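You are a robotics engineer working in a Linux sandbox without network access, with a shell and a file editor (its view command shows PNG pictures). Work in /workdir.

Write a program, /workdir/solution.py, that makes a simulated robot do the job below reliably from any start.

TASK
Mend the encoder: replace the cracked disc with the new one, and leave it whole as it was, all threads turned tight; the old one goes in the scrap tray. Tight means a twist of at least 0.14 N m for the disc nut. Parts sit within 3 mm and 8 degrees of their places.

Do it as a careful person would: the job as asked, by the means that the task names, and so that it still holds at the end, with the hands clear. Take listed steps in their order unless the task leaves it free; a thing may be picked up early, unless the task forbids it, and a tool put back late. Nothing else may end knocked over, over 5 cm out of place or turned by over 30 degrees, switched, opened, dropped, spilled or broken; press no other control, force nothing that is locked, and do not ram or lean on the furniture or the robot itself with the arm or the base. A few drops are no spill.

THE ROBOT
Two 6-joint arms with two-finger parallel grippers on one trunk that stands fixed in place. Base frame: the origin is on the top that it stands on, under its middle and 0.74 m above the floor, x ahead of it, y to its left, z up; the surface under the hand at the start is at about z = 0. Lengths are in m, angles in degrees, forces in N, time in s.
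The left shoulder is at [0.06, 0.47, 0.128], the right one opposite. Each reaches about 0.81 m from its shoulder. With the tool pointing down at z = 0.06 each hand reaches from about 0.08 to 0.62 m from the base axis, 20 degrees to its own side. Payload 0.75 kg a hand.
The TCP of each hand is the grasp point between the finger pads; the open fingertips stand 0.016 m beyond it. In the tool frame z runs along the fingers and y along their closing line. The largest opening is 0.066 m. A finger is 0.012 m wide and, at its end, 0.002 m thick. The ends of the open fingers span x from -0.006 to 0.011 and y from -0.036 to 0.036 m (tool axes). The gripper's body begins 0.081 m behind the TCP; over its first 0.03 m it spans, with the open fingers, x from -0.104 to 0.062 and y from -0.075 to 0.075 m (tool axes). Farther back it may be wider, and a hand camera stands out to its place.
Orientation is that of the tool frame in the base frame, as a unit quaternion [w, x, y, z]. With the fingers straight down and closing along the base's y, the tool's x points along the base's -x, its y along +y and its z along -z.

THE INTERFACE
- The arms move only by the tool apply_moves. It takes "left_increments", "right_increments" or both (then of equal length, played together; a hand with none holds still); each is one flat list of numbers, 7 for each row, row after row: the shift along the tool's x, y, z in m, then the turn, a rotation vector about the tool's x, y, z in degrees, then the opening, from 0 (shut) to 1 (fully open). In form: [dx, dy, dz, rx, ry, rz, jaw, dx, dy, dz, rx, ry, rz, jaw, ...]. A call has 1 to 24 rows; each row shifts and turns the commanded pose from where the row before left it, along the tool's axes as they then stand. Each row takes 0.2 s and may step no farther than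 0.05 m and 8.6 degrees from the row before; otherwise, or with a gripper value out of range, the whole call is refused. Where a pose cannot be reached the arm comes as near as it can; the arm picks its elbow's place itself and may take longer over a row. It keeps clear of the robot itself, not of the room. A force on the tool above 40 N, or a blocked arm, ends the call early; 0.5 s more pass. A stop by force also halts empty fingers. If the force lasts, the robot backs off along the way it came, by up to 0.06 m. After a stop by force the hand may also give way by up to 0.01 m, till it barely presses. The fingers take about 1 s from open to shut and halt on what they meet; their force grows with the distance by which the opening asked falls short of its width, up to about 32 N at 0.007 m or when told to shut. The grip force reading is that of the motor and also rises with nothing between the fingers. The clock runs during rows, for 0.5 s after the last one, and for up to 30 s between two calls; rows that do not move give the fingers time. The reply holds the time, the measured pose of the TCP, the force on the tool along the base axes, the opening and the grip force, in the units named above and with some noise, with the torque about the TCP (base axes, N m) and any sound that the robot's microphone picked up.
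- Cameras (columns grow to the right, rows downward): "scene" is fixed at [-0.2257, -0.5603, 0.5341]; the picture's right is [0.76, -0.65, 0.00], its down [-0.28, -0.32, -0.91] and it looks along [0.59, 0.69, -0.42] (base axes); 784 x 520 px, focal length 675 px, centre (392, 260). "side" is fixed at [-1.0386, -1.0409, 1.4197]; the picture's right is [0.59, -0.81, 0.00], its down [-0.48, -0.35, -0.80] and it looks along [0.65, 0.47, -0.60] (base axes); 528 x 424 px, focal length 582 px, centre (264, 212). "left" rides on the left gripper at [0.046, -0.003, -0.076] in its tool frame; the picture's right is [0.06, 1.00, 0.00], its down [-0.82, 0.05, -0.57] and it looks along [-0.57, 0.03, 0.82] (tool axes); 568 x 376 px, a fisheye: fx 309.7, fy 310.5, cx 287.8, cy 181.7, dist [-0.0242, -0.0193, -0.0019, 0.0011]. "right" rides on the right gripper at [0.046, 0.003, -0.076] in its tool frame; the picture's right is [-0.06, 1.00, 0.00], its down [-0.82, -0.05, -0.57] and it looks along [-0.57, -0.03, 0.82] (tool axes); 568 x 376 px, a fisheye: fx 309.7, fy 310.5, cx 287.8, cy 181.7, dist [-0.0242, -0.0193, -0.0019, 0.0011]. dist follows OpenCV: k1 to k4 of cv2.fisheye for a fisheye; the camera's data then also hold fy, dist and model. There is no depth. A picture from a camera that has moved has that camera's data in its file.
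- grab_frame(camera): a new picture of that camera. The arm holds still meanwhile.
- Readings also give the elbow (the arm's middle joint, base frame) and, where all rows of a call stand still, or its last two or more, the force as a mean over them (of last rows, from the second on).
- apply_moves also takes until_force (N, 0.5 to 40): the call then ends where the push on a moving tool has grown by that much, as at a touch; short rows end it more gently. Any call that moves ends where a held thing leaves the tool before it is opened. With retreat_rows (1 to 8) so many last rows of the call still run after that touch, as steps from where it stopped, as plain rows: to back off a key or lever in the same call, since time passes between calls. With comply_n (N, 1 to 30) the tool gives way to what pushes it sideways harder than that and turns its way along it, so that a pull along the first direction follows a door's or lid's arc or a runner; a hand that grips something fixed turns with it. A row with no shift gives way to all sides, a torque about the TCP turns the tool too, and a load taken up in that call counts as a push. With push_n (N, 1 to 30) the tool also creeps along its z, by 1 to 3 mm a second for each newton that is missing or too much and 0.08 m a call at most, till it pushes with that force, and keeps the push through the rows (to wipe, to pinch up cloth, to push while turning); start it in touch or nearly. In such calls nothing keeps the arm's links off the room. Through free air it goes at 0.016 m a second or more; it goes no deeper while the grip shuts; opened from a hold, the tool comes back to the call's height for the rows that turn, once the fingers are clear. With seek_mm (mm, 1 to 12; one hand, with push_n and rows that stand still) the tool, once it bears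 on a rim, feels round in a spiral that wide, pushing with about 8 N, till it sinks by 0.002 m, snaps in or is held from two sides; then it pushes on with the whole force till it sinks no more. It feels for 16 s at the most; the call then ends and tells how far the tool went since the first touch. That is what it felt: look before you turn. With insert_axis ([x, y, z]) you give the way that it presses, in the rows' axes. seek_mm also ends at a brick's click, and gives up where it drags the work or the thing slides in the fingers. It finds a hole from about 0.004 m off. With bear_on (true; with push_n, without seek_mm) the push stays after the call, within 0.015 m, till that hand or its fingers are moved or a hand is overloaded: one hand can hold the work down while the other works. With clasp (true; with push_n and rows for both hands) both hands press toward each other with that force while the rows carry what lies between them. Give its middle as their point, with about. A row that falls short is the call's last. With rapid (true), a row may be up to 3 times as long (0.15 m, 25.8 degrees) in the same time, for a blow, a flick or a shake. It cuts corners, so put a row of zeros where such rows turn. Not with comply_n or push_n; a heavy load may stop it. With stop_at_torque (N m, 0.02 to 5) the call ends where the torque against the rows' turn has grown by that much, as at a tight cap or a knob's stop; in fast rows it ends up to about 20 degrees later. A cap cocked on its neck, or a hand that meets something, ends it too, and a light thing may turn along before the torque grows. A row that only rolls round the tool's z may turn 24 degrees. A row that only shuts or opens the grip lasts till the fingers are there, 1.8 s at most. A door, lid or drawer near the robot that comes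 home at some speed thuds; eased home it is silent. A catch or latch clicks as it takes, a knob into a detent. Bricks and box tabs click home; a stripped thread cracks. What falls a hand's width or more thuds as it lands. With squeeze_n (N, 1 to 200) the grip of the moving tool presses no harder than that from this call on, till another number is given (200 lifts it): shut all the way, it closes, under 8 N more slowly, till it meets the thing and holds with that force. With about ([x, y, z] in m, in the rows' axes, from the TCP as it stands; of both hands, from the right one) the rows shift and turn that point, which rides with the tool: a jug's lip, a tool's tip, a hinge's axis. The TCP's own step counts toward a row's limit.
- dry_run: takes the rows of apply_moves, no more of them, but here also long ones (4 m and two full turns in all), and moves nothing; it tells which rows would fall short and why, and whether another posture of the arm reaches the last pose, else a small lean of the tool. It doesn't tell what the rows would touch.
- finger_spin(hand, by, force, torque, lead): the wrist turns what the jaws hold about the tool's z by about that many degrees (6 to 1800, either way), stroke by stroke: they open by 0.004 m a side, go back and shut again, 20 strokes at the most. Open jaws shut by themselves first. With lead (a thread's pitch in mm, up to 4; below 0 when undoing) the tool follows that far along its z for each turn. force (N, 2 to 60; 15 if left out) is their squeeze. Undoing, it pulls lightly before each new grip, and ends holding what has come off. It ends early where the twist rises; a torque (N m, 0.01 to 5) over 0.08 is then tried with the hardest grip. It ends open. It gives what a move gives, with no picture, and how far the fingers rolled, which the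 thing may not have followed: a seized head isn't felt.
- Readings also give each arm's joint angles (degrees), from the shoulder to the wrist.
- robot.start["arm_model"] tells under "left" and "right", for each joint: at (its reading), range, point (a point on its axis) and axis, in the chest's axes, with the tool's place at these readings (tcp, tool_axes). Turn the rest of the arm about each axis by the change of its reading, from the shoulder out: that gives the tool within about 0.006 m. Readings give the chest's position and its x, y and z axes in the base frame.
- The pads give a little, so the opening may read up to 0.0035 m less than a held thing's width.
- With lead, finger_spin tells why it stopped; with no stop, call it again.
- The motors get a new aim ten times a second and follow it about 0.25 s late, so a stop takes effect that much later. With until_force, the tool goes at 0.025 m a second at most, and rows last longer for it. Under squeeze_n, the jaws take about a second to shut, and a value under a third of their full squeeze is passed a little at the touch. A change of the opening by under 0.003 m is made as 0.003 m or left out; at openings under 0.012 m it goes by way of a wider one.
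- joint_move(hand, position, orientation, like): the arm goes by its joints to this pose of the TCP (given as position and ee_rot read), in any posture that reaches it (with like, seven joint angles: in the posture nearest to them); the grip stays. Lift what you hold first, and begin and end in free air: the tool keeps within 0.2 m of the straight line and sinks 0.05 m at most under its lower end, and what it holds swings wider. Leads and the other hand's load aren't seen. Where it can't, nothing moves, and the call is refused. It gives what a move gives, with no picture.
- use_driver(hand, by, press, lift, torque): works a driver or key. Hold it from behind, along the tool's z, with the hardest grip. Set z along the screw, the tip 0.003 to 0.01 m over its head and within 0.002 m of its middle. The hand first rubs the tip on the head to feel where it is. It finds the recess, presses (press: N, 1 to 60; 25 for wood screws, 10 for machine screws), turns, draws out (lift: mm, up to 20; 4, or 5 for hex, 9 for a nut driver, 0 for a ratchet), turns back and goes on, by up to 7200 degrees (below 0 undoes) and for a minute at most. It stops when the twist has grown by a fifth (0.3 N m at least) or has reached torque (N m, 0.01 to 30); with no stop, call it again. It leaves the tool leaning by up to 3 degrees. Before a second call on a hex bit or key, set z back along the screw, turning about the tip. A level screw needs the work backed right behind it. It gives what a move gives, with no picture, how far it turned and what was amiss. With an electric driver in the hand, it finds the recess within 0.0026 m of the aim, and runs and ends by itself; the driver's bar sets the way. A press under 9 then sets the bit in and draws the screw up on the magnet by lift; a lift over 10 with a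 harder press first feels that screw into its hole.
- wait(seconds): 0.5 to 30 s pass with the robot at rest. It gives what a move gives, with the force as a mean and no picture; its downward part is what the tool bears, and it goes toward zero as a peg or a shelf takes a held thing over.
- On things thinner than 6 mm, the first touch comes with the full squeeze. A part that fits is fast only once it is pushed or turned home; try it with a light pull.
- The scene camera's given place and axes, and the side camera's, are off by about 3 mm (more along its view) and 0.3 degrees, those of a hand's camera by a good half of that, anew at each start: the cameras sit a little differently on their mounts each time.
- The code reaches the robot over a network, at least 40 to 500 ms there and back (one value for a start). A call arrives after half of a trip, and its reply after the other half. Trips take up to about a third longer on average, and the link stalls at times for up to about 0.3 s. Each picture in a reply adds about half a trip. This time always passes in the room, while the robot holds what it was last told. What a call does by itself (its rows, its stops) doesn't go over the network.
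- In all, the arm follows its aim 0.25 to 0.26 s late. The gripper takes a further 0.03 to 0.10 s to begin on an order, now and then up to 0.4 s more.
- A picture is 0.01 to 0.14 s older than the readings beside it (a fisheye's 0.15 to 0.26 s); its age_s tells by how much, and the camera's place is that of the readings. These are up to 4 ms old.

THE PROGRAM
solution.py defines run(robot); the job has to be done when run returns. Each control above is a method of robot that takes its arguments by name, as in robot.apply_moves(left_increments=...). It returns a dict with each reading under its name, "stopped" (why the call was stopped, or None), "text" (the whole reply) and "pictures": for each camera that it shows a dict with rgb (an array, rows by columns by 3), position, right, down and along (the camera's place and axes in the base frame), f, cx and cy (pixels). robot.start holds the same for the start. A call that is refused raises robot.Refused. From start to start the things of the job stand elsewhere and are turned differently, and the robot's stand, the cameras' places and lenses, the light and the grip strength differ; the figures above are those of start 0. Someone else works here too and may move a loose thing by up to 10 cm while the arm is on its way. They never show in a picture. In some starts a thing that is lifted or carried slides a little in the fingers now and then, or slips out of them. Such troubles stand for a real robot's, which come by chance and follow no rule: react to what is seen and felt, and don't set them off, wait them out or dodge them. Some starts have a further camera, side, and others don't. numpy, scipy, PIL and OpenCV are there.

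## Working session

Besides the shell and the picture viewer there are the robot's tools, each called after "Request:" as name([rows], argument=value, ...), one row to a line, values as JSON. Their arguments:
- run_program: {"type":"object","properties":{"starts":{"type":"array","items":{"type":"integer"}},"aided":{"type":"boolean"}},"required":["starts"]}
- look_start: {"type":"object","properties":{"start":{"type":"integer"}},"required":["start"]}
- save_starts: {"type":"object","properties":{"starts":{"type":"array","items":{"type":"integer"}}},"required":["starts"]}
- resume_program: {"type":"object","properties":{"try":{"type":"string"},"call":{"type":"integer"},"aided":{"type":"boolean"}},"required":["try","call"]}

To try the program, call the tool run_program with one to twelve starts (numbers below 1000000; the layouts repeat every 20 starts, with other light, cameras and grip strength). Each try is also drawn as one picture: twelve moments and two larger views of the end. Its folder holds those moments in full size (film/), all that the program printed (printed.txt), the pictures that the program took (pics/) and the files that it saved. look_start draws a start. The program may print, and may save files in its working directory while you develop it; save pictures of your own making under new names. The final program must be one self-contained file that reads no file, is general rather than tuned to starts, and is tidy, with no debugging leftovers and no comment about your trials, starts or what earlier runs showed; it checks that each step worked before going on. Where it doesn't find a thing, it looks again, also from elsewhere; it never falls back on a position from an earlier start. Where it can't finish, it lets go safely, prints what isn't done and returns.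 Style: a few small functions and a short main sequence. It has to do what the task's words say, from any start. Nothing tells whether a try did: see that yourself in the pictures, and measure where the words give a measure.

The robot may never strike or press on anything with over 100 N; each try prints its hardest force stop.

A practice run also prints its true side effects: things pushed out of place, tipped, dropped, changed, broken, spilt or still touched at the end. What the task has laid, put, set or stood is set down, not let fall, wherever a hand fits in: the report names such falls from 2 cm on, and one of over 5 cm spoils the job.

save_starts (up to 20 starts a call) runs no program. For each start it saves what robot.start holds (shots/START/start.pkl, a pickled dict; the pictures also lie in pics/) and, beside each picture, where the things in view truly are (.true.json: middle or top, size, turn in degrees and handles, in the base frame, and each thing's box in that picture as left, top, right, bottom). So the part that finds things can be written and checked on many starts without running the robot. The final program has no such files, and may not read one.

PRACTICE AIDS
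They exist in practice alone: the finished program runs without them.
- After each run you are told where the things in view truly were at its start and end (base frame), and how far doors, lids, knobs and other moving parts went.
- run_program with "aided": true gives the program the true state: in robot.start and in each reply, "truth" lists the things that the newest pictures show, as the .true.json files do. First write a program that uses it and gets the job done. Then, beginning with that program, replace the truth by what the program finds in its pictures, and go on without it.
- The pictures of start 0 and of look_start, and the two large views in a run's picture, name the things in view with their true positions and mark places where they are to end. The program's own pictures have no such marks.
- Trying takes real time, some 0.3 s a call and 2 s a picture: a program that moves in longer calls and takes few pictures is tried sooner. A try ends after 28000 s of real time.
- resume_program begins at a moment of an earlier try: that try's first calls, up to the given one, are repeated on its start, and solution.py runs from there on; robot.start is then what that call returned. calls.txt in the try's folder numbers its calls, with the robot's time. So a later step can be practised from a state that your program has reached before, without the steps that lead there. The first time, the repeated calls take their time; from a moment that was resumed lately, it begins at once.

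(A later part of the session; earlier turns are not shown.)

Request:
run_program(starts=[1952,1973,1994,2015,2036,2057,2078,2099,2100,2125,2146,2171], aided=false)

```text
start 1952: the program ran to its end; ended at 530 s after 297 calls; force stops 0; side effects: none; picture: runs/050_start1952/film.png
truly, at the start (base frame, m): new disc middle [0.23, -0.189, 0.011], turned -59.0 degrees; encoder cover middle [0.225, -0.02, 0.123], turned -90.0 degrees; scrap top [0.235, 0.21, 0.004], turned -90.0 degrees; spares tray middle [0.23, -0.189, 0.01], turned -59.0 degrees; scrap tray middle [0.235, 0.21, 0.01], turned -90.0 degrees; leaflet middle [0.531, -0.082, 0.133], turned -89.0 degrees
truly, at the end (base frame, m): new disc middle [0.225, -0.02, 0.12], turned -59.0 degrees; disc nut middle [0.225, -0.02, 0.134], turned -121.0 degrees; encoder cover middle [0.225, -0.02, 0.123], turned -89.0 degrees; cracked disc middle [0.242, 0.211, 0.011], turned -91.0 degrees; scrap top [0.235, 0.208, 0.004], turned -90.0 degrees; scrap tray middle [0.235, 0.208, 0.01], turned -90.0 degrees; spares tray middle [0.23, -0.19, 0.01], turned -59.0 degrees; leaflet middle [0.531, -0.082, 0.133], turned -89.0 degrees; calculator middle [0.555, 0.45, 0.01], turned -99.0 degrees
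The encoder is mended.

start 1973: the program ran to its end; ended at 527 s after 294 calls; force stops 0; side effects: none; picture: runs/050_start1973/film.png
truly, at the start (base frame, m): new disc middle [0.178, -0.276, 0.011], turned -80.0 degrees; encoder cover middle [0.275, -0.07, 0.123], turned -90.0 degrees; scrap top [0.285, 0.16, 0.004], turned -90.0 degrees; scrap tray middle [0.285, 0.16, 0.01], turned -90.0 degrees; spares tray middle [0.178, -0.276, 0.01], turned -80.0 degrees; leaflet middle [0.529, -0.107, 0.133], turned -83.0 degrees
truly, at the end (base frame, m): new disc middle [0.275, -0.07, 0.12], turned -63.0 degrees; disc nut middle [0.275, -0.07, 0.134], turned -123.0 degrees; encoder cover middle [0.275, -0.07, 0.123], turned -90.0 degrees; cracked disc middle [0.291, 0.163, 0.011], turned -88.0 degrees; scrap top [0.285, 0.159, 0.004], turned -90.0 degrees; spares tray middle [0.179, -0.274, 0.01], turned -80.0 degrees; scrap tray middle [0.285, 0.159, 0.01], turned -90.0 degrees; leaflet middle [0.529, -0.107, 0.133], turned -83.0 degrees
The encoder is mended.

start 1994: the program ran to its end; ended at 666 s after 316 calls; force stops 0; side effects: none; picture: runs/050_start1994/film.png
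truly, at the start (base frame, m): new disc middle [0.186, -0.105, 0.011], turned -103.0 degrees; encoder cover middle [0.275, 0.03, 0.123], turned -90.0 degrees; scrap top [0.285, 0.26, 0.004], turned -90.0 degrees; leaflet middle [0.488, -0.099, 0.133], turned -92.0 degrees; spares tray middle [0.186, -0.105, 0.01], turned -103.0 degrees; scrap tray middle [0.285, 0.26, 0.01], turned -90.0 degrees
truly, at the end (base frame, m): new disc middle [0.275, 0.03, 0.12], turned -85.0 degrees; encoder cover middle [0.275, 0.03, 0.123], turned -90.0 degrees; cracked disc middle [0.303, 0.261, 0.011], turned -91.0 degrees; scrap top [0.285, 0.26, 0.004], turned -90.0 degrees; scrap tray middle [0.285, 0.26, 0.01], turned -90.0 degrees; spares tray middle [0.187, -0.104, 0.01], turned -103.0 degrees; leaflet middle [0.488, -0.099, 0.133], turned -92.0 degrees
The encoder is mended.

start 2015: the program ran to its end; ended at 577 s after 339 calls; force stops 0; side effects: none; picture: runs/050_start2015/film.png
truly, at the start (base frame, m): new disc middle [0.301, -0.236, 0.011], turned -64.0 degrees; encoder cover middle [0.275, -0.07, 0.123], turned -90.0 degrees; scrap top [0.285, 0.16, 0.004], turned -90.0 degrees; spares tray middle [0.301, -0.236, 0.01], turned -64.0 degrees; scrap tray middle [0.285, 0.16, 0.01], turned -90.0 degrees; leaflet middle [0.581, -0.061, 0.133], turned -79.0 degrees
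truly, at the end (base frame, m): new disc middle [0.275, -0.07, 0.12], turned -68.0 degrees; encoder cover middle [0.275, -0.07, 0.123], turned -90.0 degrees; cracked disc middle [0.299, 0.169, 0.011], turned -74.0 degrees; scrap top [0.285, 0.162, 0.004], turned -90.0 degrees; spares tray middle [0.301, -0.236, 0.01], turned -64.0 degrees; scrap tray middle [0.285, 0.162, 0.01], turned -90.0 degrees
Once more, as the cracked disc is not where it was.
The encoder is mended.

start 2036: the program ran to its end; ended at 509 s after 289 calls; force stops 0; side effects: none; picture: runs/050_start2036/film.png
truly, at the start (base frame, m): new disc middle [0.188, -0.235, 0.011], turned -108.0 degrees; encoder cover middle [0.125, -0.02, 0.123], turned -90.0 degrees; scrap top [0.135, 0.21, 0.004], turned -90.0 degrees; leaflet middle [0.413, -0.121, 0.133], turned -91.0 degrees; spares tray middle [0.188, -0.235, 0.01], turned -108.0 degrees; scrap tray middle [0.135, 0.21, 0.01], turned -90.0 degrees
truly, at the end (base frame, m): new disc middle [0.125, -0.02, 0.12], turned -107.0 degrees; disc nut middle [0.125, -0.02, 0.134], turned -118.0 degrees; encoder cover middle [0.125, -0.02, 0.123], turned -94.0 degrees; cracked disc middle [0.148, 0.219, 0.011], turned -100.0 degrees; scrap top [0.135, 0.209, 0.004], turned -90.0 degrees; spares tray middle [0.188, -0.236, 0.01], turned -108.0 degrees; scrap tray middle [0.135, 0.209, 0.01], turned -90.0 degrees; leaflet middle [0.413, -0.121, 0.133], turned -91.0 degrees; calculator middle [0.455, 0.45, 0.01], turned -99.0 degrees; insulating tape middle [0.485, -0.52, 0.01], turned -90.0 degrees
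The encoder is mended.

start 2057: the program ran to its end; ended at 556 s after 300 calls; force stops 0; side effects: none; picture: runs/050_start2057/film.png
truly, at the start (base frame, m): new disc middle [0.321, -0.267, 0.011], turned -90.0 degrees; encoder cover middle [0.225, -0.07, 0.123], turned -90.0 degrees; scrap top [0.235, 0.16, 0.004], turned -90.0 degrees; spares tray middle [0.321, -0.267, 0.01], turned -90.0 degrees; scrap tray middle [0.235, 0.16, 0.01], turned -90.0 degrees; leaflet middle [0.551, 0.044, 0.133], turned -87.0 degrees
truly, at the end (base frame, m): new disc middle [0.225, -0.07, 0.12], turned -92.0 degrees; disc nut middle [0.225, -0.07, 0.134], turned -120.0 degrees; encoder cover middle [0.225, -0.07, 0.123], turned -90.0 degrees; cracked disc middle [0.244, 0.166, 0.011], turned -90.0 degrees; scrap top [0.235, 0.16, 0.004], turned -90.0 degrees; spares tray middle [0.321, -0.268, 0.01], turned -90.0 degrees; scrap tray middle [0.235, 0.16, 0.01], turned -90.0 degrees; calculator middle [0.555, 0.4, 0.01], turned -99.0 degrees
The encoder is mended.

start 2078: the program ran to its end; ended at 540 s after 312 calls; force stops 0; side effects: none; picture: runs/050_start2078/film.png
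truly, at the start (base frame, m): new disc middle [0.177, -0.274, 0.011], turned -87.0 degrees; encoder cover middle [0.225, -0.07, 0.123], turned -90.0 degrees; scrap top [0.235, 0.16, 0.004], turned -90.0 degrees; leaflet middle [0.423, -0.04, 0.133], turned -92.0 degrees; spares tray middle [0.177, -0.274, 0.01], turned -87.0 degrees; calculator middle [0.555, 0.4, 0.01], turned -99.0 degrees
truly, at the end (base frame, m): new disc middle [0.225, -0.07, 0.12], turned -85.0 degrees; disc nut middle [0.225, -0.07, 0.134], turned -119.0 degrees; encoder cover middle [0.225, -0.07, 0.123], turned -91.0 degrees; cracked disc middle [0.244, 0.151, 0.011], turned -16.0 degrees; scrap top [0.235, 0.16, 0.004], turned -90.0 degrees; spares tray middle [0.179, -0.272, 0.01], turned -87.0 degrees; scrap tray middle [0.235, 0.16, 0.01], turned -90.0 degrees; leaflet middle [0.423, -0.04, 0.133], turned -92.0 degrees; calculator middle [0.555, 0.4, 0.01], turned -99.0 degrees
The encoder is mended.

start 2099: the program ran to its end; ended at 523 s after 307 calls; force stops 0; side effects: none; picture: runs/050_start2099/film.png
truly, at the start (base frame, m): new disc middle [0.146, -0.138, 0.011], turned -97.0 degrees; encoder cover middle [0.275, -0.07, 0.123], turned -90.0 degrees; scrap top [0.285, 0.16, 0.004], turned -90.0 degrees; scrap tray middle [0.285, 0.16, 0.01], turned -90.0 degrees; spares tray middle [0.146, -0.138, 0.01], turned -97.0 degrees; leaflet middle [0.536, -0.054, 0.133], turned -75.0 degrees
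truly, at the end (base frame, m): new disc middle [0.275, -0.07, 0.12], turned -37.0 degrees; disc nut middle [0.275, -0.07, 0.134], turned -121.0 degrees; encoder cover middle [0.275, -0.07, 0.123], turned -90.0 degrees; cracked disc middle [0.285, 0.17, 0.011], turned -90.0 degrees; scrap top [0.285, 0.161, 0.004], turned -90.0 degrees; scrap tray middle [0.285, 0.161, 0.01], turned -90.0 degrees; spares tray middle [0.147, -0.137, 0.01], turned -97.0 degrees; leaflet middle [0.536, -0.054, 0.133], turned -75.0 degrees
The encoder is mended.

start 2100: the program ran to its end; ended at 496 s after 289 calls; force stops 0; side effects: none; picture: runs/050_start2100/film.png
truly, at the start (base frame, m): new disc middle [0.305, -0.232, 0.011], turned -68.0 degrees; encoder cover middle [0.275, -0.07, 0.123], turned -90.0 degrees; scrap top [0.285, 0.16, 0.004], turned -90.0 degrees; scrap tray middle [0.285, 0.16, 0.01], turned -90.0 degrees; spares tray middle [0.305, -0.232, 0.01], turned -68.0 degrees; leaflet middle [0.575, -0.103, 0.133], turned -97.0 degrees
truly, at the end (base frame, m): new disc middle [0.275, -0.07, 0.12], turned -67.0 degrees; disc nut middle [0.275, -0.07, 0.134], turned -123.0 degrees; encoder cover middle [0.275, -0.07, 0.123], turned -86.0 degrees; cracked disc middle [0.292, 0.163, 0.011], turned -87.0 degrees; scrap top [0.284, 0.156, 0.004], turned -90.0 degrees; spares tray middle [0.306, -0.23, 0.01], turned -68.0 degrees; scrap tray middle [0.284, 0.156, 0.01], turned -90.0 degrees; leaflet middle [0.575, -0.103, 0.133], turned -97.0 degrees
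The encoder is mended.

start 2125: the program ran to its end; ended at 596 s after 315 calls; force stops 1, the hardest at 40 N; side effects: none; picture: runs/050_start2125/film.png
truly, at the start (base frame, m): new disc middle [0.233, -0.268, 0.011], turned -117.0 degrees; encoder cover middle [0.275, -0.07, 0.123], turned -90.0 degrees; scrap top [0.285, 0.16, 0.004], turned -90.0 degrees; scrap tray middle [0.285, 0.16, 0.01], turned -90.0 degrees; spares tray middle [0.233, -0.268, 0.01], turned -117.0 degrees; leaflet middle [0.571, -0.192, 0.133], turned -85.0 degrees
truly, at the end (base frame, m): new disc middle [0.275, -0.07, 0.12], turned -111.0 degrees; disc nut middle [0.275, -0.07, 0.134], turned -119.0 degrees; encoder cover middle [0.275, -0.07, 0.123], turned -76.0 degrees; cracked disc middle [0.282, 0.165, 0.011], turned -90.0 degrees; scrap top [0.284, 0.163, 0.004], turned -90.0 degrees; spares tray middle [0.233, -0.266, 0.01], turned -117.0 degrees; scrap tray middle [0.284, 0.163, 0.01], turned -90.0 degrees; leaflet middle [0.571, -0.192, 0.133], turned -85.0 degrees
The encoder is mended.

start 2146: the program ran to its end; ended at 530 s after 285 calls; force stops 0; side effects: none; picture: runs/050_start2146/film.png
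truly, at the start (base frame, m): new disc middle [0.165, -0.063, 0.011], turned -68.0 degrees; encoder cover middle [0.275, 0.03, 0.123], turned -90.0 degrees; scrap top [0.285, 0.26, 0.004], turned -90.0 degrees; scrap tray middle [0.285, 0.26, 0.01], turned -90.0 degrees; leaflet middle [0.53, 0.122, 0.133], turned -110.0 degrees; spares tray middle [0.165, -0.063, 0.01], turned -68.0 degrees
truly, at the end (base frame, m): new disc middle [0.275, 0.03, 0.12], turned -21.0 degrees; encoder cover middle [0.275, 0.03, 0.123], turned -90.0 degrees; cracked disc middle [0.304, 0.259, 0.011], turned -90.0 degrees; scrap top [0.285, 0.26, 0.004], turned -90.0 degrees; scrap tray middle [0.285, 0.26, 0.01], turned -90.0 degrees; leaflet middle [0.53, 0.122, 0.133], turned -110.0 degrees; spares tray middle [0.164, -0.065, 0.01], turned -68.0 degrees
Once more, as the nut is not where it was.
The encoder is mended.

start 2171: the program ran to its end; ended at 539 s after 311 calls; force stops 0; side effects: none; picture: runs/050_start2171/film.png
truly, at the start (base frame, m): new disc middle [0.007, -0.253, 0.011], turned -53.0 degrees; encoder cover middle [0.125, -0.07, 0.123], turned -90.0 degrees; scrap top [0.135, 0.16, 0.004], turned -90.0 degrees; calculator middle [0.455, 0.4, 0.01], turned -99.0 degrees; insulating tape middle [0.485, -0.57, 0.01], turned -90.0 degrees
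truly, at the end (base frame, m): new disc middle [0.125, -0.07, 0.12], turned -52.0 degrees; disc nut middle [0.125, -0.07, 0.134], turned -120.0 degrees; encoder cover middle [0.125, -0.07, 0.123], turned -90.0 degrees; cracked disc middle [0.138, 0.168, 0.011], turned 41.0 degrees; scrap top [0.135, 0.16, 0.004], turned -90.0 degrees; scrap tray middle [0.135, 0.16, 0.01], turned -90.0 degrees; calculator middle [0.455, 0.4, 0.01], turned -99.0 degrees; spares tray middle [0.007, -0.253, 0.01], turned -53.0 degrees; leaflet middle [0.419, -0.013, 0.133], turned -83.0 degrees; insulating tape middle [0.485, -0.57, 0.01], turned -90.0 degrees
Once more, as the cracked disc is not where it was.
The encoder is mended.
```

```bash
cd /workdir && cmp solution.py dev/keep/final_v4.py && echo same && wc -l solution.py && python -m py_compile solution.py && echo compiles; grep -nE "open\(|truth|pickle|imwrite|\.save\(|np\.load" solution.py; ls; ls -d */ | head; ls tries 2>/dev/null | tail -30
```

```text
same
1275 solution.py
compiles
__pycache__
dev
pics
runs
shots
solution.py
start0
__pycache__/
dev/
pics/
runs/
shots/
start0/
```

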